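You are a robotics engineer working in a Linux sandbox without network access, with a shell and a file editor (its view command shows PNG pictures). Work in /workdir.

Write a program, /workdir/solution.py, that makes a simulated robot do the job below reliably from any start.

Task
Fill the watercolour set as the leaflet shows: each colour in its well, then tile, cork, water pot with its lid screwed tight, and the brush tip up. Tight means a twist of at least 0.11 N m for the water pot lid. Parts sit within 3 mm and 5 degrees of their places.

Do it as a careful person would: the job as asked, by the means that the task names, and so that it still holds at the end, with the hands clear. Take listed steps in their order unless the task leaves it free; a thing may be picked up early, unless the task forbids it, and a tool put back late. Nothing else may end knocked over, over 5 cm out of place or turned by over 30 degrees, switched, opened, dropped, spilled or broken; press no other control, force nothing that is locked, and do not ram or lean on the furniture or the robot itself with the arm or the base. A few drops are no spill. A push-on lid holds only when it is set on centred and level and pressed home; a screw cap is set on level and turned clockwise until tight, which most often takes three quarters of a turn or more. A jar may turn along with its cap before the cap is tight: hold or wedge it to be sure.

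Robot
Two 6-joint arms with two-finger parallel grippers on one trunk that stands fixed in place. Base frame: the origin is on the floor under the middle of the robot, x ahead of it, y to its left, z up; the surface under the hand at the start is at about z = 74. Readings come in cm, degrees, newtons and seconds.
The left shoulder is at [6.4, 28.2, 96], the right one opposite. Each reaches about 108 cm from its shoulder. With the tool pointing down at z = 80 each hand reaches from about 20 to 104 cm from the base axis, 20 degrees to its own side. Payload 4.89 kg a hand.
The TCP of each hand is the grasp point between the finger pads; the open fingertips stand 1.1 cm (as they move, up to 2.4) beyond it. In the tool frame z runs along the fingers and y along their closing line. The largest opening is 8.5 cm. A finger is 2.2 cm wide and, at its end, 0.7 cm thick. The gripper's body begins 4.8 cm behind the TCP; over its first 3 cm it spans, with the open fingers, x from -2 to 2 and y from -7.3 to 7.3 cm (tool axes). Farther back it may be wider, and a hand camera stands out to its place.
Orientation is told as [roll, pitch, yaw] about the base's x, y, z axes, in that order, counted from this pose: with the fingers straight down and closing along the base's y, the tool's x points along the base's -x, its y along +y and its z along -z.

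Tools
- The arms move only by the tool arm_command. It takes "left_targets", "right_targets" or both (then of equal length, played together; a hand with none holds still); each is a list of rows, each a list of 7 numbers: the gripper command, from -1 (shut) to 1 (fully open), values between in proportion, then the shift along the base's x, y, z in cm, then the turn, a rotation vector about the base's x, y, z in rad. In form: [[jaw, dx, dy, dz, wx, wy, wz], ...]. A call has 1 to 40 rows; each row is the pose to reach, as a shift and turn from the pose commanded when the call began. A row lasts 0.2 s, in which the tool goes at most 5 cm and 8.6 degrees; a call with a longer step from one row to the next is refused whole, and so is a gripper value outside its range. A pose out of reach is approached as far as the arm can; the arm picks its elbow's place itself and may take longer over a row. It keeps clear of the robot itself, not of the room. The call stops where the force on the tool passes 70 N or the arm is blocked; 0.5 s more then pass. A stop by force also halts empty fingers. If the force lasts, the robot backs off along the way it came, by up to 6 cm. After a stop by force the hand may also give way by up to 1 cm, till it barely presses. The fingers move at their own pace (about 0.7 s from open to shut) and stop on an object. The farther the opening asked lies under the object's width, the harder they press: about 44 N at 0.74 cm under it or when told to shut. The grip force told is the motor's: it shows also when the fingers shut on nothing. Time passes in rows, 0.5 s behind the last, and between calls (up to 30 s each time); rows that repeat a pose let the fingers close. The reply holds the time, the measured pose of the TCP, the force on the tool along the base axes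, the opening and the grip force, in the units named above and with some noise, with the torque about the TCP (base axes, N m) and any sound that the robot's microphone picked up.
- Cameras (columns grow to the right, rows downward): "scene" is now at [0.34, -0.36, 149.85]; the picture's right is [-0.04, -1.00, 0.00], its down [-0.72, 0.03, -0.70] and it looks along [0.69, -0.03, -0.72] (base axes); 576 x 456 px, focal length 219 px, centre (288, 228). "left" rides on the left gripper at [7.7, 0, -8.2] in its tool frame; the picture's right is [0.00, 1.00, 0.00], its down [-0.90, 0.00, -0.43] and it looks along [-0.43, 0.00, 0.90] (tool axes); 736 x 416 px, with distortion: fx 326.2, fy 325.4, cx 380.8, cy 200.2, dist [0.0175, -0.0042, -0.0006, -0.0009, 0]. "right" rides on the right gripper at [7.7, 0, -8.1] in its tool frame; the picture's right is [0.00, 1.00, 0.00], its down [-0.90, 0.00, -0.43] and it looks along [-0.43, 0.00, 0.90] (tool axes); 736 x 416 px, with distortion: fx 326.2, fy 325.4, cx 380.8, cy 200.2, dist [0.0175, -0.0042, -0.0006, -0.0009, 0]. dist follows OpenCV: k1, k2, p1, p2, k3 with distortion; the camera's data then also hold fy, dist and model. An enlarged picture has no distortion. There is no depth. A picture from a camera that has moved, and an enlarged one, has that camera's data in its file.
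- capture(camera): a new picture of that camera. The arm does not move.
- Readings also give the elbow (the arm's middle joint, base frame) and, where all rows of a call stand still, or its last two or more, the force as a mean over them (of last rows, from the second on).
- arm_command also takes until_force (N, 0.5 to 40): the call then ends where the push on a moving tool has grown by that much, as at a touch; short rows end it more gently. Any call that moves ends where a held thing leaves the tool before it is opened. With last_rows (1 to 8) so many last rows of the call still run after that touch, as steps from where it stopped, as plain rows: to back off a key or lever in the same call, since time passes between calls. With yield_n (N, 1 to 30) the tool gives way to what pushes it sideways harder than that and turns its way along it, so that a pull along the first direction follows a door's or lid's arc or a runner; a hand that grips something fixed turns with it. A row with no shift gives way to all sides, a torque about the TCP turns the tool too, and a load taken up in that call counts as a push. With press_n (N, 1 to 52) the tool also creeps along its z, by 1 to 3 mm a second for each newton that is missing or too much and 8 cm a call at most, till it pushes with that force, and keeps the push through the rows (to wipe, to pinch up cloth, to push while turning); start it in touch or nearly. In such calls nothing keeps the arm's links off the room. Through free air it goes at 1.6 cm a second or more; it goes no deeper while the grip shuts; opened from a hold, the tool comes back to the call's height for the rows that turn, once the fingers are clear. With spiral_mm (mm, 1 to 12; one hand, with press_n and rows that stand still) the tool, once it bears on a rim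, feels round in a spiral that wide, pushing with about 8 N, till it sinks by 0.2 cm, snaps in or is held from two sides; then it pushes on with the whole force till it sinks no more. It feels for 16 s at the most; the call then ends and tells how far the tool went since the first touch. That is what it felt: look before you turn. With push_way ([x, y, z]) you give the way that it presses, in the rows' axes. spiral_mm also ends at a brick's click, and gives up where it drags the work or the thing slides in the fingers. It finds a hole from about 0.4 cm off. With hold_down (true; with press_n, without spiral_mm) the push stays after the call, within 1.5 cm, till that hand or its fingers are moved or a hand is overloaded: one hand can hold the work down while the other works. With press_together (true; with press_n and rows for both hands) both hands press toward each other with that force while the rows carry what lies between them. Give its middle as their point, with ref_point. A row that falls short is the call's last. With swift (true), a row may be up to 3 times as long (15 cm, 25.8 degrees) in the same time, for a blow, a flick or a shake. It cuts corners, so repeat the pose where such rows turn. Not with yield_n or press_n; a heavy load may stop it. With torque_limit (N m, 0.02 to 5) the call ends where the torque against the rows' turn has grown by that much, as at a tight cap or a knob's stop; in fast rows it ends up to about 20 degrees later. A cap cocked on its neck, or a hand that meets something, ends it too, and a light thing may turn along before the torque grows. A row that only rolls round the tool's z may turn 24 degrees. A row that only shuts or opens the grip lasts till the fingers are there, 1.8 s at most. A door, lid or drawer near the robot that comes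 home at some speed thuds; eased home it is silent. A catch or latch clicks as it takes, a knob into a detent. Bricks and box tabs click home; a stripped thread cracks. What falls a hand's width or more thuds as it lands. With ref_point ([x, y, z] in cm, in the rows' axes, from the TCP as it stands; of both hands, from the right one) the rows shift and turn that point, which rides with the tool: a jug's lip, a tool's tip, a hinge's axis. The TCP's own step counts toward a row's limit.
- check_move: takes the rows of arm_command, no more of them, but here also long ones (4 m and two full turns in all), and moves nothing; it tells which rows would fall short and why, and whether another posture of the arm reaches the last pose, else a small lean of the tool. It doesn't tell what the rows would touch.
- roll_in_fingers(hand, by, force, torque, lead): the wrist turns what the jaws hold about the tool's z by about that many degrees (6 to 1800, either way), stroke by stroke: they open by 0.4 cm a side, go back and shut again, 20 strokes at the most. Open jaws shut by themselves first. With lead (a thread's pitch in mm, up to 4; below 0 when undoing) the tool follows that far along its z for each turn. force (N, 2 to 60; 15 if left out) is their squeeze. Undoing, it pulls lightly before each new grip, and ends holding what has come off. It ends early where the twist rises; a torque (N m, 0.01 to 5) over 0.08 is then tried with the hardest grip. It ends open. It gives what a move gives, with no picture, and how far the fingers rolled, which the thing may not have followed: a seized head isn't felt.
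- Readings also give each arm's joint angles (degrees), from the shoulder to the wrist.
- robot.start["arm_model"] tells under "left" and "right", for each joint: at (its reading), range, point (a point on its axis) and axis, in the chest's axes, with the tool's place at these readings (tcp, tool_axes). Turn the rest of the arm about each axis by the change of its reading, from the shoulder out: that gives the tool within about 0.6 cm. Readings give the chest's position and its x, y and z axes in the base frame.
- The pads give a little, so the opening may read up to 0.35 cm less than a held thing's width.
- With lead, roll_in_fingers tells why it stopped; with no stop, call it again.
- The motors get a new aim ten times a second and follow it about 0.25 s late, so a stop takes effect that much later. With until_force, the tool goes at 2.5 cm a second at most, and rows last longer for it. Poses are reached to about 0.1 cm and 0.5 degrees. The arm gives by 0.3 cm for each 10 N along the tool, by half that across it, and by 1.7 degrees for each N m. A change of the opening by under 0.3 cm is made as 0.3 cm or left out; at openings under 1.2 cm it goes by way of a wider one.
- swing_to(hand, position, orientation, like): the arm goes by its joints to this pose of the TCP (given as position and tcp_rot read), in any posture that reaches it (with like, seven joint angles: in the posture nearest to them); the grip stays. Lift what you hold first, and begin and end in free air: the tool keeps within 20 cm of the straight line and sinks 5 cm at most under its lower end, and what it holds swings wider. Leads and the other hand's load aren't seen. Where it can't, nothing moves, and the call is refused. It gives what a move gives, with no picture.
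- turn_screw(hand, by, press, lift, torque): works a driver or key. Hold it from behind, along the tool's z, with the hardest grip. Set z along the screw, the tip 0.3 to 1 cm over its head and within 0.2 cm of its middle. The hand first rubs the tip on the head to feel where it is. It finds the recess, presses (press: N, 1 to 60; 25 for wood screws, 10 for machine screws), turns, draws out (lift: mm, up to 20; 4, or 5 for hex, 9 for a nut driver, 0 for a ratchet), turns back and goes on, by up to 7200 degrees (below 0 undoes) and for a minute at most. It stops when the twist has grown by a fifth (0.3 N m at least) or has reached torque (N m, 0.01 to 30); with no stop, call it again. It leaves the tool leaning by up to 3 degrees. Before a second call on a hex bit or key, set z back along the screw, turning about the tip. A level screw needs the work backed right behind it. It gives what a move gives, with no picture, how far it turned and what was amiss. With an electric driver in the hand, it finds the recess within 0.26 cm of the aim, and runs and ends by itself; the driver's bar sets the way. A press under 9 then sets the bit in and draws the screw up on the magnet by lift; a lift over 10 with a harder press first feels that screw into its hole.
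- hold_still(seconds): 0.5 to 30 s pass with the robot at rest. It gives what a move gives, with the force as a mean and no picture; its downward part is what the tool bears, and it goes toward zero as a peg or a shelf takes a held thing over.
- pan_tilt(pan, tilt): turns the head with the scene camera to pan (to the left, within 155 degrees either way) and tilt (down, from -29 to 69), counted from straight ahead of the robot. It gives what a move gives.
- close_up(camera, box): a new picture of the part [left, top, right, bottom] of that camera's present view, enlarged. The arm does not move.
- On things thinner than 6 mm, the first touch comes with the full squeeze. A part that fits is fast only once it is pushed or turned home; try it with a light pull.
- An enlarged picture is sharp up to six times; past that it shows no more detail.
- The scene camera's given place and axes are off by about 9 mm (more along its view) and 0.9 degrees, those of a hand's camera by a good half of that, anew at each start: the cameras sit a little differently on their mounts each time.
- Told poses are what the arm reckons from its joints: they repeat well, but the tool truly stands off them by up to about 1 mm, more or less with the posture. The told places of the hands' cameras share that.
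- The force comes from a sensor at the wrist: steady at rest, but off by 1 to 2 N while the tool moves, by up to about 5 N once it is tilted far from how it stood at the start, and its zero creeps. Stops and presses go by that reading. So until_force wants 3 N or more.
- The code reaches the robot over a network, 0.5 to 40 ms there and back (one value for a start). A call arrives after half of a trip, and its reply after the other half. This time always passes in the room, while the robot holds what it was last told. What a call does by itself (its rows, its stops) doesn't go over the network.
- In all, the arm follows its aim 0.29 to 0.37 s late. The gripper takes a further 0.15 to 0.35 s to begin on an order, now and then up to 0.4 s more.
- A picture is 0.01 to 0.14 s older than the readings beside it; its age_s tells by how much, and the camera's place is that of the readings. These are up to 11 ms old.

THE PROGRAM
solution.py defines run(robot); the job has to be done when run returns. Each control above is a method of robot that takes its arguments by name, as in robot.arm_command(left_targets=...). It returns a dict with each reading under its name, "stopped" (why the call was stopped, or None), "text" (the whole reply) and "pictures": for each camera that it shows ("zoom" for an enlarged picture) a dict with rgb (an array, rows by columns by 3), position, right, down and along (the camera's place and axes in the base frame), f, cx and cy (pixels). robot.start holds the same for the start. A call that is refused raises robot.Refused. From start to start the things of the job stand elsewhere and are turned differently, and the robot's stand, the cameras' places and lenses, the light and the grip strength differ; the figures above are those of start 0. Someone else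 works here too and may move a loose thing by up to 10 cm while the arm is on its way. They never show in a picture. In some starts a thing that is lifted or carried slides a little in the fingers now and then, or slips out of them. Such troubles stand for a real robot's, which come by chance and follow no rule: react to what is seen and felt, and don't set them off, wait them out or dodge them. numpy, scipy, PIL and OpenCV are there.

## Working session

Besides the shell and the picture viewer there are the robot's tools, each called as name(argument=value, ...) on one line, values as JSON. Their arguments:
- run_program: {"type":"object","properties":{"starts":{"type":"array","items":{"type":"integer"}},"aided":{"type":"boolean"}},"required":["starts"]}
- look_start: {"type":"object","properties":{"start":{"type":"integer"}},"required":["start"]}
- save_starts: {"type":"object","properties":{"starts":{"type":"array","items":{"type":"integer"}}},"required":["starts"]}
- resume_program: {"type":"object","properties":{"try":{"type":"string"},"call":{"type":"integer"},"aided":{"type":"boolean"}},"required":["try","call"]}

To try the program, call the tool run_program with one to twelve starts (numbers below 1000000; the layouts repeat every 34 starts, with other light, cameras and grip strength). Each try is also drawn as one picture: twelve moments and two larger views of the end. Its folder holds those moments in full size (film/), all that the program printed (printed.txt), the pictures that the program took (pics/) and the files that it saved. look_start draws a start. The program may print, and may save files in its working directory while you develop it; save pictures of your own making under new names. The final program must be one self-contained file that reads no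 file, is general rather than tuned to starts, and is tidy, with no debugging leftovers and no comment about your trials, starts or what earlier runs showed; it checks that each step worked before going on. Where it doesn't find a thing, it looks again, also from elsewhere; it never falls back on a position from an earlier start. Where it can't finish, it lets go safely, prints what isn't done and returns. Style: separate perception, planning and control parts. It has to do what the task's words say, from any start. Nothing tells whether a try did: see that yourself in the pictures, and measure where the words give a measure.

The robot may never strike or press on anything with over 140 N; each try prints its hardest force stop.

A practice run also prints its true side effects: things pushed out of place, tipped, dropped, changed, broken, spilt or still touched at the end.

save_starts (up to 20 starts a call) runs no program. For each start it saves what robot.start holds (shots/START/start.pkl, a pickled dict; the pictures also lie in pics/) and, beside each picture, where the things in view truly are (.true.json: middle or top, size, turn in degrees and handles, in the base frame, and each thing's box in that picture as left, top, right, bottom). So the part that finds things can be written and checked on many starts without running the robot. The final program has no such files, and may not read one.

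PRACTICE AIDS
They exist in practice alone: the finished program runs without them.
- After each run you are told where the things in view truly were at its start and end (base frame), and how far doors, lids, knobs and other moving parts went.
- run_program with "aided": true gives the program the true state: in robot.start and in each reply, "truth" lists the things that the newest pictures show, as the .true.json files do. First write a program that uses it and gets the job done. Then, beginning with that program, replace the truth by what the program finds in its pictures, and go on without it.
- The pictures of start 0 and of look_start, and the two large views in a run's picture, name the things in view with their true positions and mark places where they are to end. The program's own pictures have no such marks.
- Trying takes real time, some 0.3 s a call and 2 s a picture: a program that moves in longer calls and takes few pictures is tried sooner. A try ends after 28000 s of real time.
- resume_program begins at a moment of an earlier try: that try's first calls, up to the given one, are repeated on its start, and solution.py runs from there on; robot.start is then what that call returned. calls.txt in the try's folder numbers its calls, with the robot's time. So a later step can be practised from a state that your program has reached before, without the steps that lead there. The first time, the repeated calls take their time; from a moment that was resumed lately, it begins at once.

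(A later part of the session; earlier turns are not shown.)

run_program(starts=[1023,1024,1025,1026,1027,1028,1029,1030,1031,1032,1033])

```text
start 1023: the program ran to its end; ended at 691 s after 363 calls; force stops 0; side effects: none; picture: runs/025_start1023/film.png
truly, at the start (base frame, cm): pan holder middle [74.6, -17.0, 76.0], turned -90.0 degrees; yellow paint pan middle [52.6, -51.0, 74.8], turned -52.0 degrees; orange paint pan middle [76.1, 21.4, 75.7], turned 90.0 degrees; red paint pan middle [86.2, -58.3, 75.2], turned 96.0 degrees; pink paint pan middle [54.5, -7.5, 74.8], turned -169.0 degrees; purple paint pan middle [64.9, -52.7, 75.7], turned -36.0 degrees; blue paint pan middle [57.8, 12.1, 74.8], turned 43.0 degrees; teal paint pan middle [81.3, 5.8, 75.7], turned -105.0 degrees; green paint pan middle [61.2, -39.7, 75.2], turned 178.0 degrees; brown paint pan middle [86.7, 22.1, 75.7], turned -142.0 degrees; beige paint pan middle [77.5, -59.6, 74.8], turned 88.0 degrees; grey paint pan middle [84.0, -35.2, 75.7], turned 143.0 degrees; black paint pan middle [68.2, 14.6, 75.7], turned 86.0 degrees; mixing tile middle [94.8, 13.8, 75.5], turned 105.0 degrees; cork dabbing block middle [88.5, 3.0, 76.0], turned 142.0 degrees; square water pot middle [76.9, -50.7, 76.9], turned -79.0 degrees
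truly, at the end (base frame, cm): pan holder middle [74.7, -17.0, 76.0], turned -90.0 degrees; yellow paint pan middle [81.1, -6.0, 77.2], turned -90.0 degrees; orange paint pan middle [81.0, -10.4, 77.2], turned 90.0 degrees; red paint pan middle [81.0, -14.7, 77.2], turned -90.0 degrees; pink paint pan middle [81.0, -19.2, 77.2], turned 90.0 degrees; purple paint pan middle [81.0, -23.6, 77.2], turned -90.0 degrees; blue paint pan middle [81.1, -28.0, 77.2], turned 90.0 degrees; teal paint pan middle [75.5, -6.0, 77.2], turned -90.0 degrees; green paint pan middle [75.5, -10.3, 77.2], turned -90.0 degrees; brown paint pan middle [75.5, -14.8, 77.2], turned -90.0 degrees; beige paint pan middle [75.5, -19.2, 77.2], turned 90.0 degrees; grey paint pan middle [75.5, -23.6, 77.2], turned 90.0 degrees; black paint pan middle [75.5, -28.0, 77.2], turned 90.0 degrees; mixing tile middle [69.1, -8.8, 77.2], turned 90.0 degrees; cork dabbing block middle [69.1, -17.2, 77.5], turned 90.0 degrees; square water pot middle [69.1, -23.6, 78.4], turned -91.0 degrees
The set is filled.

start 1024: the program ran to its end; ended at 677 s after 342 calls; force stops 0; side effects: none; picture: runs/025_start1024/film.png
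truly, at the start (base frame, cm): pan holder middle [79.6, -12.0, 76.0], turned -90.0 degrees; yellow paint pan middle [74.4, -43.7, 75.7], turned -136.0 degrees; orange paint pan middle [99.4, 14.7, 75.4], turned 133.0 degrees; red paint pan middle [90.8, -50.6, 75.7], turned -90.0 degrees; pink paint pan middle [72.6, 8.0, 75.7], turned -94.0 degrees; purple paint pan middle [71.0, -49.3, 75.7], turned 94.0 degrees; blue paint pan middle [68.8, 26.8, 75.7], turned 156.0 degrees; teal paint pan middle [80.6, 8.0, 75.7], turned -94.0 degrees; green paint pan middle [57.2, -25.9, 74.8], turned -15.0 degrees; brown paint pan middle [84.5, 14.1, 75.7], turned 108.0 degrees; beige paint pan middle [80.5, -50.4, 75.7], turned -128.0 degrees; grey paint pan middle [93.0, -27.6, 75.7], turned -135.0 degrees; black paint pan middle [58.8, 13.6, 74.8], turned 166.0 degrees; mixing tile middle [93.3, 26.4, 75.7], turned -102.0 degrees; cork dabbing block middle [94.4, -1.2, 76.0], turned -55.0 degrees; square water pot middle [88.1, -37.3, 76.9], turned 26.0 degrees
truly, at the end (base frame, cm): pan holder middle [79.6, -12.0, 76.0], turned -90.0 degrees; yellow paint pan middle [86.0, -0.9, 77.2], turned -90.0 degrees; orange paint pan middle [86.0, -5.3, 77.2], turned 90.0 degrees; red paint pan middle [86.0, -9.7, 77.2], turned -90.0 degrees; pink paint pan middle [86.0, -14.1, 77.2], turned -90.0 degrees; purple paint pan middle [86.0, -18.5, 77.2], turned 90.0 degrees; blue paint pan middle [86.0, -22.9, 77.2], turned 90.0 degrees; teal paint pan middle [80.4, -1.0, 77.2], turned -90.0 degrees; green paint pan middle [80.4, -5.4, 77.2], turned 90.0 degrees; brown paint pan middle [80.4, -9.8, 77.2], turned 90.0 degrees; beige paint pan middle [80.4, -14.1, 77.2], turned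 -90.0 degrees; grey paint pan middle [80.4, -18.5, 77.2], turned -90.0 degrees; black paint pan middle [80.4, -22.9, 77.2], turned 90.0 degrees; mixing tile middle [74.0, -3.8, 77.2], turned 90.0 degrees; cork dabbing block middle [74.0, -12.1, 77.5], turned -90.0 degrees; square water pot middle [74.0, -18.6, 78.4], turned -1.0 degrees
The set is filled.

start 1025: the program ran to its end; ended at 757 s after 391 calls; force stops 0; side effects: none; picture: runs/025_start1025/film.png
truly, at the start (base frame, cm): pan holder middle [79.6, -12.0, 76.0], turned -90.0 degrees; yellow paint pan middle [58.0, -38.0, 74.8], turned 83.0 degrees; orange paint pan middle [82.2, 25.2, 75.7], turned -131.0 degrees; red paint pan middle [91.7, -53.4, 75.3], turned 30.0 degrees; pink paint pan middle [61.6, -8.1, 74.8], turned -3.0 degrees; purple paint pan middle [58.1, -29.0, 74.8], turned -174.0 degrees; blue paint pan middle [66.2, 17.3, 74.8], turned -180.0 degrees; teal paint pan middle [80.6, 8.0, 75.7], turned -94.0 degrees; green paint pan middle [71.6, -43.1, 75.7], turned 39.0 degrees; brown paint pan middle [89.2, 20.9, 75.7], turned -9.0 degrees; beige paint pan middle [78.6, -51.7, 75.7], turned -173.0 degrees; grey paint pan middle [84.8, -30.6, 75.7], turned 53.0 degrees; black paint pan middle [74.1, 26.2, 75.7], turned -18.0 degrees; mixing tile middle [92.0, 11.7, 75.7], turned -129.0 degrees; cork dabbing block middle [96.6, 2.5, 76.0], turned -13.0 degrees; square water pot middle [100.5, -48.6, 76.6], turned 169.0 degrees
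truly, at the end (base frame, cm): pan holder middle [79.7, -11.9, 76.0], turned -90.0 degrees; yellow paint pan middle [86.1, -0.9, 77.2], turned 90.0 degrees; orange paint pan middle [86.2, -5.3, 77.2], turned -90.0 degrees; red paint pan middle [86.1, -9.7, 77.2], turned 90.0 degrees; pink paint pan middle [86.1, -14.1, 77.2], turned -90.0 degrees; purple paint pan middle [86.2, -18.5, 77.2], turned -90.0 degrees; blue paint pan middle [86.1, -22.8, 77.2], turned -90.0 degrees; teal paint pan middle [80.5, -0.9, 77.2], turned -90.0 degrees; green paint pan middle [80.6, -5.3, 77.2], turned 90.0 degrees; brown paint pan middle [80.6, -9.7, 77.2], turned -90.0 degrees; beige paint pan middle [80.5, -14.1, 77.2], turned -90.0 degrees; grey paint pan middle [80.6, -18.5, 77.2], turned 90.0 degrees; black paint pan middle [80.5, -22.9, 77.2], turned -90.0 degrees; mixing tile middle [74.1, -3.7, 77.2], turned 90.0 degrees; cork dabbing block middle [74.2, -12.1, 77.5], turned -90.0 degrees; square water pot middle [74.2, -18.4, 78.4], turned 179.0 degrees
blue: the hand didn't arrive (stopped in row 20 (right hand): the held thing left the tool; the commanded pose is now the measured one); looking again
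The set is filled.

start 1026: the program ran to its end; ended at 628 s after 342 calls; force stops 0; side effects: none; picture: runs/025_start1026/film.png
truly, at the start (base frame, cm): pan holder middle [69.6, -17.0, 76.0], turned -90.0 degrees; yellow paint pan middle [51.6, -49.8, 74.8], turned -76.0 degrees; orange paint pan middle [74.1, 9.1, 75.7], turned -97.0 degrees; red paint pan middle [78.0, -47.3, 75.7], turned 30.0 degrees; pink paint pan middle [52.0, -12.6, 74.8], turned -130.0 degrees; purple paint pan middle [56.1, -43.5, 75.3], turned -93.0 degrees; blue paint pan middle [50.0, 9.6, 74.8], turned -68.0 degrees; teal paint pan middle [75.0, 4.1, 75.7], turned 106.0 degrees; green paint pan middle [62.6, -39.9, 75.7], turned -40.0 degrees; brown paint pan middle [78.0, 21.9, 75.7], turned -77.0 degrees; beige paint pan middle [72.8, -46.7, 75.7], turned 179.0 degrees; grey paint pan middle [82.9, -6.2, 75.7], turned 124.0 degrees; black paint pan middle [68.1, 12.0, 75.7], turned 125.0 degrees; mixing tile middle [84.7, 13.4, 75.7], turned -15.0 degrees; cork dabbing block middle [84.2, 1.4, 76.0], turned 6.0 degrees; square water pot middle [81.1, -54.4, 76.9], turned -105.0 degrees
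truly, at the end (base frame, cm): pan holder middle [69.6, -17.0, 76.0], turned -90.0 degrees; yellow paint pan middle [76.1, -6.0, 77.2], turned -90.0 degrees; orange paint pan middle [76.1, -10.4, 77.2], turned -90.0 degrees; red paint pan middle [76.1, -14.7, 77.2], turned 90.0 degrees; pink paint pan middle [76.0, -19.2, 77.2], turned -90.0 degrees; purple paint pan middle [76.0, -23.5, 77.2], turned -90.0 degrees; blue paint pan middle [76.1, -27.9, 77.2], turned -90.0 degrees; teal paint pan middle [70.5, -6.0, 77.2], turned 90.0 degrees; green paint pan middle [70.5, -10.4, 77.2], turned -90.0 degrees; brown paint pan middle [70.4, -14.8, 77.2], turned -90.0 degrees; beige paint pan middle [70.4, -19.2, 77.2], turned -90.0 degrees; grey paint pan middle [70.4, -23.6, 77.2], turned 90.0 degrees; black paint pan middle [70.4, -27.9, 77.2], turned 90.0 degrees; mixing tile middle [64.1, -8.8, 77.2], turned -90.0 degrees; cork dabbing block middle [64.1, -17.1, 77.5], turned -90.0 degrees; square water pot middle [64.0, -23.6, 78.4], turned -91.0 degrees
grey: the part isn't where it was measured; looking again
The set is filled.

start 1027: the program ran to its end; ended at 696 s after 366 calls; force stops 0; side effects: none; picture: runs/025_start1027/film.png
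truly, at the start (base frame, cm): pan holder middle [74.6, -12.0, 76.0], turned -90.0 degrees; yellow paint pan middle [51.1, -26.7, 74.8], turned -129.0 degrees; orange paint pan middle [89.8, 14.2, 75.7], turned -160.0 degrees; red paint pan middle [83.4, -37.8, 75.7], turned -25.0 degrees; pink paint pan middle [61.8, 12.1, 75.4], turned 155.0 degrees; purple paint pan middle [61.2, -44.4, 75.3], turned 25.0 degrees; blue paint pan middle [65.9, 25.9, 75.7], turned -59.0 degrees; teal paint pan middle [77.0, 9.9, 75.7], turned 159.0 degrees; green paint pan middle [69.6, -44.0, 75.7], turned 93.0 degrees; brown paint pan middle [94.6, 20.5, 75.4], turned -52.0 degrees; beige paint pan middle [61.1, -53.1, 74.8], turned 9.0 degrees; grey paint pan middle [91.4, -31.5, 75.7], turned -20.0 degrees; black paint pan middle [61.4, 19.4, 75.2], turned -176.0 degrees; mixing tile middle [87.1, 26.0, 75.7], turned -101.0 degrees; cork dabbing block middle [88.9, 3.4, 76.0], turned 111.0 degrees; square water pot middle [94.4, -41.7, 76.8], turned 149.0 degrees
truly, at the end (base frame, cm): pan holder middle [74.7, -11.9, 76.0], turned -90.0 degrees; yellow paint pan middle [81.1, -0.9, 77.2], turned -90.0 degrees; orange paint pan middle [81.1, -5.3, 77.2], turned -90.0 degrees; red paint pan middle [81.0, -9.8, 77.2], turned -90.0 degrees; pink paint pan middle [81.1, -14.1, 77.2], turned 90.0 degrees; purple paint pan middle [81.1, -18.5, 77.2], turned 90.0 degrees; blue paint pan middle [81.1, -22.9, 77.2], turned -90.0 degrees; teal paint pan middle [75.5, -1.0, 77.2], turned 90.0 degrees; green paint pan middle [75.4, -5.4, 77.2], turned 90.0 degrees; brown paint pan middle [75.4, -9.7, 77.2], turned -90.0 degrees; beige paint pan middle [75.5, -14.1, 77.2], turned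 90.0 degrees; grey paint pan middle [75.5, -18.5, 77.2], turned -90.0 degrees; black paint pan middle [75.5, -22.9, 77.2], turned 90.0 degrees; mixing tile middle [69.0, -3.7, 77.2], turned 90.0 degrees; cork dabbing block middle [69.1, -12.1, 77.5], turned 90.0 degrees; square water pot middle [69.1, -18.5, 78.4], turned 180.0 degrees
orange: the hand didn't arrive (stopped in row 8 (left hand): the held thing left the tool; the commanded pose is now the measured one); looking again
The set is filled.

start 1028: the program ran to its end; ended at 738 s after 395 calls; force stops 0; side effects: none; picture: runs/025_start1028/film.png
truly, at the start (base frame, cm): pan holder middle [74.6, -17.0, 76.0], turned -90.0 degrees; yellow paint pan middle [60.6, -54.1, 75.3], turned -3.0 degrees; orange paint pan middle [94.7, 11.2, 75.4], turned -145.0 degrees; red paint pan middle [75.6, -59.7, 74.8], turned -50.0 degrees; pink paint pan middle [56.3, -6.5, 74.8], turned -123.0 degrees; purple paint pan middle [55.1, -37.1, 74.8], turned -26.0 degrees; blue paint pan middle [64.9, 17.0, 75.7], turned 62.0 degrees; teal paint pan middle [91.0, 0.9, 75.7], turned 20.0 degrees; green paint pan middle [64.1, -37.7, 75.7], turned 59.0 degrees; brown paint pan middle [79.5, 9.7, 75.7], turned -101.0 degrees; beige paint pan middle [83.6, -51.3, 75.7], turned 6.0 degrees; grey paint pan middle [75.6, -37.0, 75.7], turned -91.0 degrees; black paint pan middle [67.6, 10.5, 75.7], turned -95.0 degrees; mixing tile middle [80.3, 17.9, 75.7], turned 96.0 degrees; cork dabbing block middle [90.2, -6.2, 76.0], turned 62.0 degrees; square water pot middle [76.6, -50.4, 76.9], turned -162.0 degrees
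truly, at the end (base frame, cm): pan holder middle [74.7, -17.0, 76.0], turned -90.0 degrees; yellow paint pan middle [81.1, -6.0, 77.2], turned 90.0 degrees; orange paint pan middle [81.1, -10.4, 77.2], turned -90.0 degrees; red paint pan middle [81.1, -14.8, 77.2], turned -90.0 degrees; pink paint pan middle [81.1, -19.2, 77.2], turned -90.0 degrees; purple paint pan middle [81.1, -23.6, 77.2], turned -90.0 degrees; blue paint pan middle [81.1, -28.0, 77.2], turned 90.0 degrees; teal paint pan middle [75.4, -6.0, 77.2], turned 90.0 degrees; green paint pan middle [75.4, -10.4, 77.2], turned 90.0 degrees; brown paint pan middle [75.5, -14.8, 77.2], turned -90.0 degrees; beige paint pan middle [75.5, -19.2, 77.2], turned 90.0 degrees; grey paint pan middle [75.5, -23.6, 77.2], turned -90.0 degrees; black paint pan middle [75.5, -28.0, 77.2], turned -90.0 degrees; mixing tile middle [69.0, -8.8, 77.2], turned 90.0 degrees; cork dabbing block middle [69.1, -17.2, 77.5], turned 90.0 degrees; square water pot middle [69.1, -23.6, 78.4], turned 179.0 degrees
yellow: the fingers didn't close on the part; looking again
The set is filled.

start 1029: the program ran to its end; ended at 647 s after 339 calls; force stops 0; side effects: none; picture: runs/025_start1029/film.png
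truly, at the start (base frame, cm): pan holder middle [69.6, -12.0, 76.0], turned -90.0 degrees; yellow paint pan middle [57.7, -49.5, 75.7], turned -170.0 degrees; orange paint pan middle [69.8, 21.3, 75.7], turned -50.0 degrees; red paint pan middle [74.2, -42.5, 75.7], turned -163.0 degrees; pink paint pan middle [55.8, -4.8, 75.3], turned 42.0 degrees; purple paint pan middle [51.5, -26.8, 74.8], turned 21.0 degrees; blue paint pan middle [55.6, 21.5, 75.3], turned 177.0 degrees; teal paint pan middle [70.5, 5.8, 75.7], turned 176.0 degrees; green paint pan middle [62.0, -30.4, 75.7], turned 150.0 degrees; brown paint pan middle [89.8, 22.2, 75.3], turned 92.0 degrees; beige paint pan middle [76.4, -49.0, 75.7], turned -99.0 degrees; grey paint pan middle [83.8, -27.3, 75.7], turned -90.0 degrees; black paint pan middle [51.8, 17.1, 74.8], turned 48.0 degrees; mixing tile middle [82.3, 13.0, 75.7], turned -122.0 degrees; cork dabbing block middle [85.5, -0.4, 76.0], turned -119.0 degrees; square water pot middle [83.3, -50.4, 76.9], turned -141.0 degrees
truly, at the end (base frame, cm): pan holder middle [69.6, -12.0, 76.0], turned -90.0 degrees; yellow paint pan middle [76.1, -1.0, 77.2], turned -90.0 degrees; orange paint pan middle [76.1, -5.3, 77.2], turned -90.0 degrees; red paint pan middle [76.1, -9.7, 77.2], turned -90.0 degrees; pink paint pan middle [76.1, -14.2, 77.2], turned 91.0 degrees; purple paint pan middle [76.0, -18.6, 77.2], turned 90.0 degrees; blue paint pan middle [76.1, -23.0, 77.2], turned 90.0 degrees; teal paint pan middle [70.4, -1.0, 77.2], turned 90.0 degrees; green paint pan middle [70.4, -5.4, 77.2], turned 90.0 degrees; brown paint pan middle [70.5, -9.7, 77.2], turned 90.0 degrees; beige paint pan middle [70.4, -14.2, 77.2], turned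 -90.0 degrees; grey paint pan middle [70.4, -18.5, 77.2], turned -90.0 degrees; black paint pan middle [70.4, -22.9, 77.2], turned 90.0 degrees; mixing tile middle [64.0, -3.7, 77.2], turned 90.0 degrees; cork dabbing block middle [64.0, -12.2, 77.5], turned -90.0 degrees; square water pot middle [64.0, -18.6, 78.4], turned -91.0 degrees
The set is filled.

start 1030: the program ran to its end; ended at 1061 s after 565 calls; force stops 0; side effects: none; picture: runs/025_start1030/film.png
truly, at the start (base frame, cm): pan holder middle [79.6, -17.0, 76.0], turned -90.0 degrees; yellow paint pan middle [68.8, -46.7, 75.7], turned 140.0 degrees; orange paint pan middle [84.5, 24.6, 75.3], turned 34.0 degrees; red paint pan middle [81.6, -53.1, 75.7], turned 95.0 degrees; pink paint pan middle [57.6, -12.3, 74.8], turned -111.0 degrees; purple paint pan middle [69.7, -40.1, 75.7], turned -44.0 degrees; blue paint pan middle [66.3, 21.9, 75.3], turned -76.0 degrees; teal paint pan middle [84.1, 1.9, 75.7], turned 135.0 degrees; green paint pan middle [52.0, -33.9, 74.8], turned -29.0 degrees; brown paint pan middle [100.0, 7.5, 75.2], turned 3.0 degrees; beige paint pan middle [99.3, -44.8, 75.5], turned -90.0 degrees; grey paint pan middle [80.6, -37.0, 75.7], turned -91.0 degrees; black paint pan middle [69.9, 9.5, 75.7], turned -36.0 degrees; mixing tile middle [90.9, 18.6, 75.7], turned 84.0 degrees; cork dabbing block middle [90.3, 4.7, 76.0], turned 173.0 degrees; square water pot middle [98.5, -51.2, 76.9], turned -93.0 degrees
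truly, at the end (base frame, cm): pan holder middle [79.7, -17.0, 76.0], turned -90.0 degrees; yellow paint pan middle [86.1, -6.0, 77.2], turned 91.0 degrees; orange paint pan middle [86.1, -10.4, 77.2], turned -90.0 degrees; red paint pan middle [86.1, -14.8, 77.2], turned 89.0 degrees; pink paint pan middle [86.1, -19.2, 77.2], turned -90.0 degrees; purple paint pan middle [86.1, -23.6, 77.2], turned -90.0 degrees; blue paint pan middle [86.1, -28.0, 77.2], turned -90.0 degrees; teal paint pan middle [80.5, -6.0, 77.2], turned 90.0 degrees; green paint pan middle [80.5, -10.3, 77.2], turned -90.0 degrees; brown paint pan middle [80.5, -14.8, 77.2], turned -90.0 degrees; beige paint pan middle [80.5, -19.1, 77.2], turned -90.0 degrees; grey paint pan middle [80.5, -23.6, 77.2], turned -90.0 degrees; black paint pan middle [80.5, -28.0, 77.2], turned -90.0 degrees; mixing tile middle [74.1, -8.8, 77.2], turned 90.0 degrees; cork dabbing block middle [74.1, -17.2, 77.5], turned 90.0 degrees; square water pot middle [74.1, -23.6, 78.4], turned -91.0 degrees
brush: the part isn't where it was measured; looking again
brush: the hand didn't arrive (stopped in row 7 (right hand): the held thing left the tool; the commanded pose is now the measured one); looking again
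brush: no grip on the part is free; looking again
brush: no grip on the part is free; looking again
brush: no grip on the part is free; looking again
brush: no grip on the part is free; looking again
brush: no grip on the part is free; looking again
brush: no grip on the part is free; looking again
brush: no grip on the part is free; looking again
brush: no grip on the part is free; looking again
brush: no grip on the part is free; looking again
brush: no grip on the part is free; looking again
brush: no grip on the part is free; looking again
brush: no grip on the part is free; looking again
brush: no grip on the part is free; looking again
brush: no grip on the part is free; looking again
Giving up: brush doesn't get into its place
Not done: brush

start 1031: the program ran to its end; ended at 650 s after 340 calls; force stops 0; side effects: none; picture: runs/025_start1031/film.png
truly, at the start (base frame, cm): pan holder middle [59.6, -12.0, 76.0], turned -90.0 degrees; yellow paint pan middle [46.2, -45.4, 75.3], turned -59.0 degrees; orange paint pan middle [80.2, 16.8, 75.3], turned 42.0 degrees; red paint pan middle [54.9, -54.7, 74.8], turned -6.0 degrees; pink paint pan middle [41.7, 0.5, 74.8], turned -109.0 degrees; purple paint pan middle [53.2, -36.3, 75.7], turned 80.0 degrees; blue paint pan middle [54.7, 26.2, 75.7], turned 43.0 degrees; teal paint pan middle [60.6, 8.0, 75.7], turned -94.0 degrees; green paint pan middle [40.1, -24.5, 74.8], turned -165.0 degrees; brown paint pan middle [68.2, 15.4, 75.7], turned 137.0 degrees; beige paint pan middle [77.8, -49.9, 75.7], turned 98.0 degrees; grey paint pan middle [60.6, -32.0, 75.7], turned -91.0 degrees; black paint pan middle [46.3, 23.0, 75.2], turned 3.0 degrees; mixing tile middle [71.3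, 29.4, 75.5], turned 96.0 degrees; cork dabbing block middle [68.4, 7.2, 76.0], turned -158.0 degrees; square water pot middle [75.3, -42.9, 76.9], turned 110.0 degrees
truly, at the end (base frame, cm): pan holder middle [59.8, -12.2, 76.0], turned -89.0 degrees; yellow paint pan middle [66.1, -1.1, 77.2], turned -89.0 degrees; orange paint pan middle [66.2, -5.5, 77.2], turned 91.0 degrees; red paint pan middle [66.2, -9.9, 77.2], turned 91.0 degrees; pink paint pan middle [66.3, -14.3, 77.2], turned -88.0 degrees; purple paint pan middle [66.4, -18.7, 77.2], turned 91.0 degrees; blue paint pan middle [66.5, -23.1, 77.2], turned -89.0 degrees; teal paint pan middle [60.5, -1.2, 77.2], turned -89.0 degrees; green paint pan middle [60.6, -5.6, 77.2], turned -89.0 degrees; brown paint pan middle [60.6, -10.0, 77.2], turned 91.0 degrees; beige paint pan middle [60.7, -14.4, 77.2], turned 91.0 degrees; grey paint pan middle [60.8, -18.8, 77.2], turned -89.0 degrees; black paint pan middle [60.9, -23.2, 77.2], turned -89.0 degrees; mixing tile middle [54.1, -4.2, 77.2], turned 91.0 degrees; cork dabbing block middle [54.2, -12.5, 77.5], turned -89.0 degrees; square water pot middle [54.4, -18.9, 78.4], turned 90.0 degrees
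The set is filled.

start 1032: the program ran to its end; ended at 742 s after 380 calls; force stops 0; side effects: none; picture: runs/025_start1032/film.png
truly, at the start (base frame, cm): pan holder middle [79.6, -22.0, 76.0], turned -90.0 degrees; yellow paint pan middle [66.2, -59.3, 75.3], turned -104.0 degrees; orange paint pan middle [88.8, 18.5, 75.6], turned -32.0 degrees; red paint pan middle [94.8, -62.3, 75.6], turned -162.0 degrees; pink paint pan middle [60.5, -16.9, 74.8], turned -81.0 degrees; purple paint pan middle [73.6, -55.8, 75.7], turned -83.0 degrees; blue paint pan middle [75.0, 20.2, 75.3], turned -96.0 degrees; teal paint pan middle [95.5, -13.3, 75.7], turned -104.0 degrees; green paint pan middle [66.6, -49.2, 75.4], turned 75.0 degrees; brown paint pan middle [86.8, 8.3, 75.7], turned -86.0 degrees; beige paint pan middle [86.0, -59.3, 75.7], turned 45.0 degrees; grey paint pan middle [83.4, -40.0, 75.7], turned -97.0 degrees; black paint pan middle [70.3, 4.1, 75.7], turned 153.0 degrees; mixing tile middle [96.3, 9.0, 75.7], turned -174.0 degrees; cork dabbing block middle [89.5, 1.4, 76.0], turned 84.0 degrees; square water pot middle [90.0, -51.6, 76.9], turned 169.0 degrees
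truly, at the end (base frame, cm): pan holder middle [79.7, -21.9, 76.0], turned -90.0 degrees; yellow paint pan middle [86.0, -10.9, 77.2], turned -90.0 degrees; orange paint pan middle [86.1, -15.3, 77.2], turned -90.0 degrees; red paint pan middle [86.1, -19.7, 77.2], turned -90.0 degrees; pink paint pan middle [86.1, -24.1, 77.2], turned -90.0 degrees; purple paint pan middle [86.1, -28.5, 77.2], turned -90.0 degrees; blue paint pan middle [86.1, -32.9, 77.2], turned 90.0 degrees; teal paint pan middle [80.5, -10.9, 77.2], turned -90.0 degrees; green paint pan middle [80.5, -15.3, 77.2], turned 90.0 degrees; brown paint pan middle [80.5, -19.7, 77.2], turned -90.0 degrees; beige paint pan middle [80.5, -24.1, 77.2], turned 90.0 degrees; grey paint pan middle [80.4, -28.5, 77.2], turned -90.0 degrees; black paint pan middle [80.5, -32.9, 77.2], turned 90.0 degrees; mixing tile middle [74.1, -13.7, 77.2], turned 90.0 degrees; cork dabbing block middle [74.0, -22.1, 77.5], turned 90.0 degrees; square water pot middle [74.1, -28.5, 78.4], turned 179.0 degrees
The set is filled.

start 1033: the program ran to its end; ended at 676 s after 352 calls; force stops 0; side effects: none; picture: runs/025_start1033/film.png
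truly, at the start (base frame, cm): pan holder middle [79.6, -22.0, 76.0], turned -90.0 degrees; yellow paint pan middle [60.8, -45.6, 74.8], turned 64.0 degrees; orange paint pan middle [80.5, 20.8, 74.8], turned 14.0 degrees; red paint pan middle [88.8, -65.0, 74.8], turned -7.0 degrees; pink paint pan middle [69.9, -1.3, 75.7], turned 40.0 degrees; purple paint pan middle [75.1, -53.6, 75.7], turned -3.0 degrees; blue paint pan middle [72.5, 5.9, 75.7], turned 67.0 degrees; teal paint pan middle [87.8, 1.3, 75.7], turned 179.0 degrees; green paint pan middle [68.8, -49.2, 75.7], turned -144.0 degrees; brown paint pan middle [79.6, -0.3, 75.7], turned 157.0 degrees; beige paint pan middle [88.1, -54.6, 75.7], turned -153.0 degrees; grey paint pan middle [93.9, -32.4, 75.7], turned 176.0 degrees; black paint pan middle [66.7, 10.8, 75.3], turned 0.0 degrees; mixing tile middle [91.0, 12.4, 75.7], turned -39.0 degrees; cork dabbing block middle [94.0, -4.4, 76.0], turned -80.0 degrees; square water pot middle [100.5, -55.5, 76.6], turned 95.0 degrees
truly, at the end (base frame, cm): pan holder middle [79.7, -22.0, 76.0], turned -90.0 degrees; yellow paint pan middle [86.1, -11.0, 77.2], turned 90.0 degrees; orange paint pan middle [86.1, -15.4, 77.2], turned 90.0 degrees; red paint pan middle [86.1, -19.8, 77.2], turned 90.0 degrees; pink paint pan middle [86.1, -24.2, 77.2], turned 90.0 degrees; purple paint pan middle [86.1, -28.6, 77.2], turned 90.0 degrees; blue paint pan middle [86.1, -33.0, 77.2], turned 90.0 degrees; teal paint pan middle [80.4, -11.0, 77.2], turned 90.0 degrees; green paint pan middle [80.5, -15.4, 77.2], turned -90.0 degrees; brown paint pan middle [80.4, -19.8, 77.2], turned 90.0 degrees; beige paint pan middle [80.5, -24.2, 77.2], turned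 -90.0 degrees; grey paint pan middle [80.5, -28.6, 77.2], turned 90.0 degrees; black paint pan middle [80.5, -33.0, 77.2], turned -90.0 degrees; mixing tile middle [74.0, -13.8, 77.2], turned -90.0 degrees; cork dabbing block middle [74.0, -22.2, 77.5], turned -90.0 degrees; square water pot middle [74.1, -28.6, 78.4], turned 89.0 degrees
The set is filled.
```

View /workdir/runs/025_start1030/film.png

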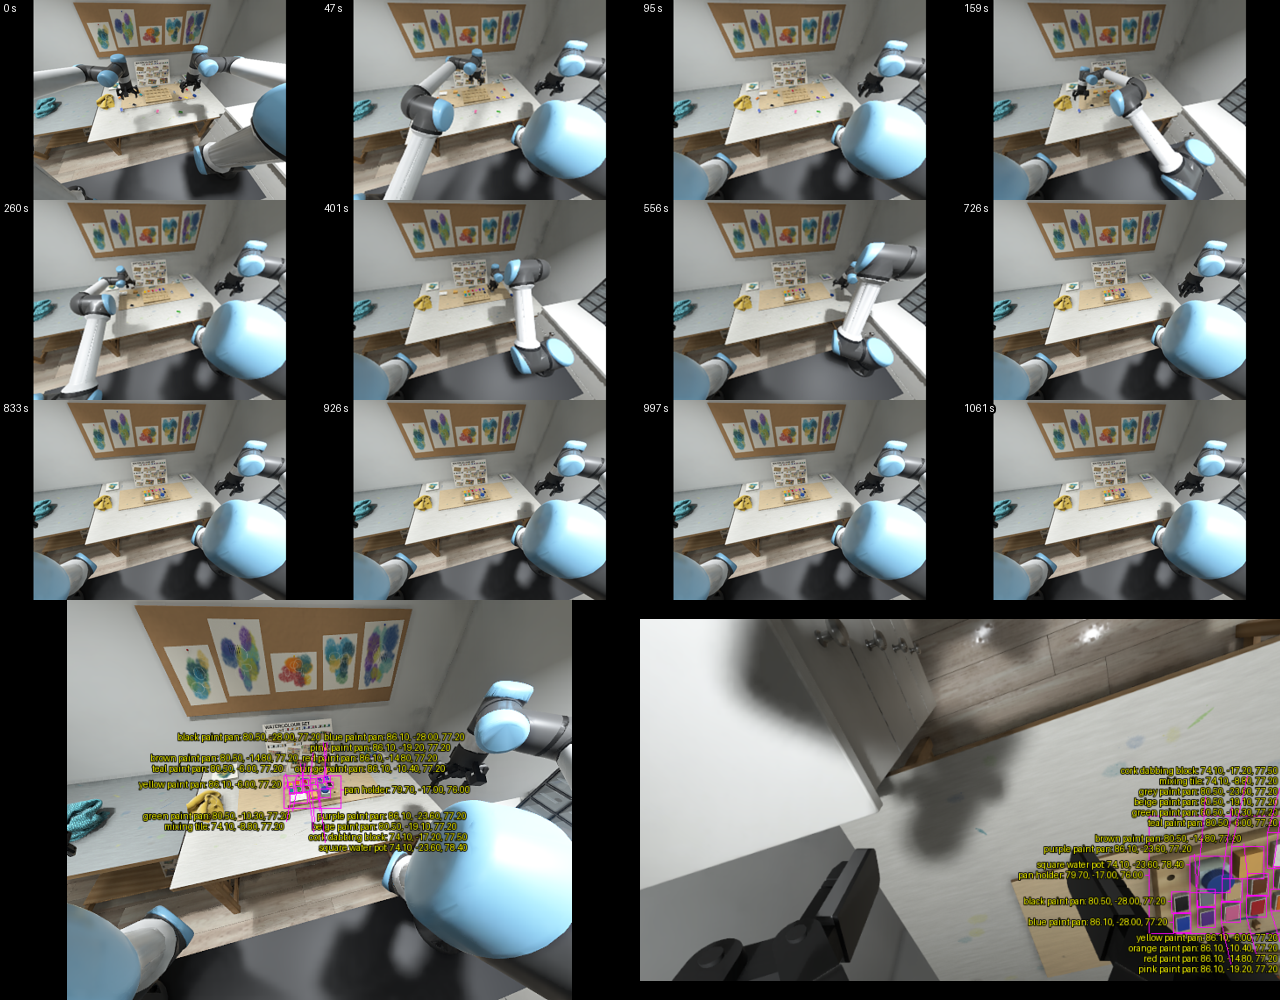

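```bash
cd /workdir; ls src dev; wc -l src/*; ls runs/025_start1030 runs/025_start1030/film; tail -n 260 runs/025_start1030/calls.txt | cut -c1-150 | head -90
```

```text
dev:
build.py
cam0.py
ed.py
ends.py
gather.py
hand_010_start34.pkl
hand_010_start42.pkl
harness.py
holder_011_start54.pkl
holder_011_start59.pkl
kin0.py
land.py
lib0.py
lib2.py
lidh.py
m0.pkl
mc.py
mont.py
n.sh
p.py
paintv_011_start54.pkl
paintv_011_start59.pkl
paintv_013_start35.pkl
paintv_013_start46.pkl
paintv_013_start76.pkl
paintv_015_start0.pkl
paintv_015_start7.pkl
paintv_016_start7.pkl
ratios.pkl
replay.py
run1.py
state_015_start0_82.pkl
state_015_start7_421.pkl
stats.py
sus.py
t1.py
t10.py
t11.py
t12.py
t13.py
t14.py
t15.py
t16.py
t17.py
t18.py
t19.py
t2.py
t20.py
t21.py
t22.py
t23.py
t24.py
t25.py
t3.py
t30.py
t31.py
t32.py
t33.py
t34.py
t35.py
t4.py
t5.py
t6.py
t7.py
t8.py
t9.py
unused.py
x1.py
x2.py
x3.py
x4.py
x5.py

src:
a_head.py
b_geometry.py
c_shapes.py
d1_fit.py
d2_detect.py
d3_world.py
e_kin.py
f_plan.py
g_rig.py
h_job.py
    41 src/a_head.py
   116 src/b_geometry.py
   250 src/c_shapes.py
   211 src/d1_fit.py
   330 src/d2_detect.py
   196 src/d3_world.py
    87 src/e_kin.py
   374 src/f_plan.py
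   149 src/g_rig.py
   553 src/h_job.py
  2307 total
runs/025_start1030:
calls.txt
film
film.png
pics
printed.txt
solution.py

runs/025_start1030/film:
00_0s.png
01_47s.png
02_95s.png
03_159s.png
04_260s.png
05_401s.png
06_556s.png
07_726s.png
08_833s.png
09_926s.png
10_997s.png
11_1061s.png
306 564.6 s arm_command
307 566.4 s arm_command
308 567.8 s arm_command
309 573.1 s arm_command
310 575.4 s arm_command
311 575.4 s capture
312 579.0 s arm_command
313 582.7 s arm_command
314 591.5 s arm_command
315 599.9 s arm_command
316 603.2 s arm_command
317 605.0 s arm_command
318 609.7 s arm_command
319 613.9 s arm_command
320 615.5 s arm_command
321 624.0 s arm_command
322 632.4 s arm_command
323 637.0 s arm_command
324 639.1 s arm_command
325 643.7 s arm_command
326 648.0 s arm_command
327 649.6 s arm_command
328 658.0 s arm_command
329 666.5 s arm_command
330 668.5 s arm_command
331 669.5 s arm_command
332 670.5 s arm_command
333 671.6 s arm_command
334 672.6 s arm_command
335 673.6 s arm_command
336 674.7 s arm_command
337 675.7 s arm_command
338 676.7 s arm_command
339 678.6 s arm_command
340 680.2 s arm_command
341 680.2 s capture
342 684.3 s arm_command
343 684.3 s close_up
344 688.0 s arm_command
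345 688.0 s close_up
346 690.7 s arm_command
347 690.7 s close_up
348 692.2 s arm_command
349 698.1 s arm_command
350 698.1 s capture
351 698.1 s close_up
352 698.2 s close_up
353 698.2 s close_up
354 698.3 s close_up
355 698.3 s close_up
356 698.3 s close_up
357 703.8 s arm_command
358 703.8 s close_up
359 707.5 s arm_command
360 707.5 s close_up
361 710.0 s arm_command
362 710.0 s close_up
363 713.1 s arm_command
364 714.9 s arm_command
365 716.3 s arm_command
366 718.2 s arm_command
367 719.8 s arm_command
368 721.2 s arm_command
369 725.9 s arm_command
370 725.9 s capture
371 725.9 s close_up
372 726.0 s close_up
373 726.0 s close_up
374 726.0 s close_up
375 726.1 s close_up
376 726.1 s close_up
377 731.5 s arm_command
378 731.5 s close_up
379 736.6 s arm_command
380 740.9 s arm_command
381 740.9 s close_up
382 743.2 s arm_command
383 743.2 s close_up
384 750.4 s arm_command
385 750.4 s close_up
386 752.7 s arm_command
387 752.7 s close_up
388 759.0 s arm_command
389 763.3 s arm_command
390 763.3 s capture
391 763.3 s close_up
392 763.4 s close_up
393 763.4 s close_up
394 763.5 s close_up
395 763.5 s close_up
```

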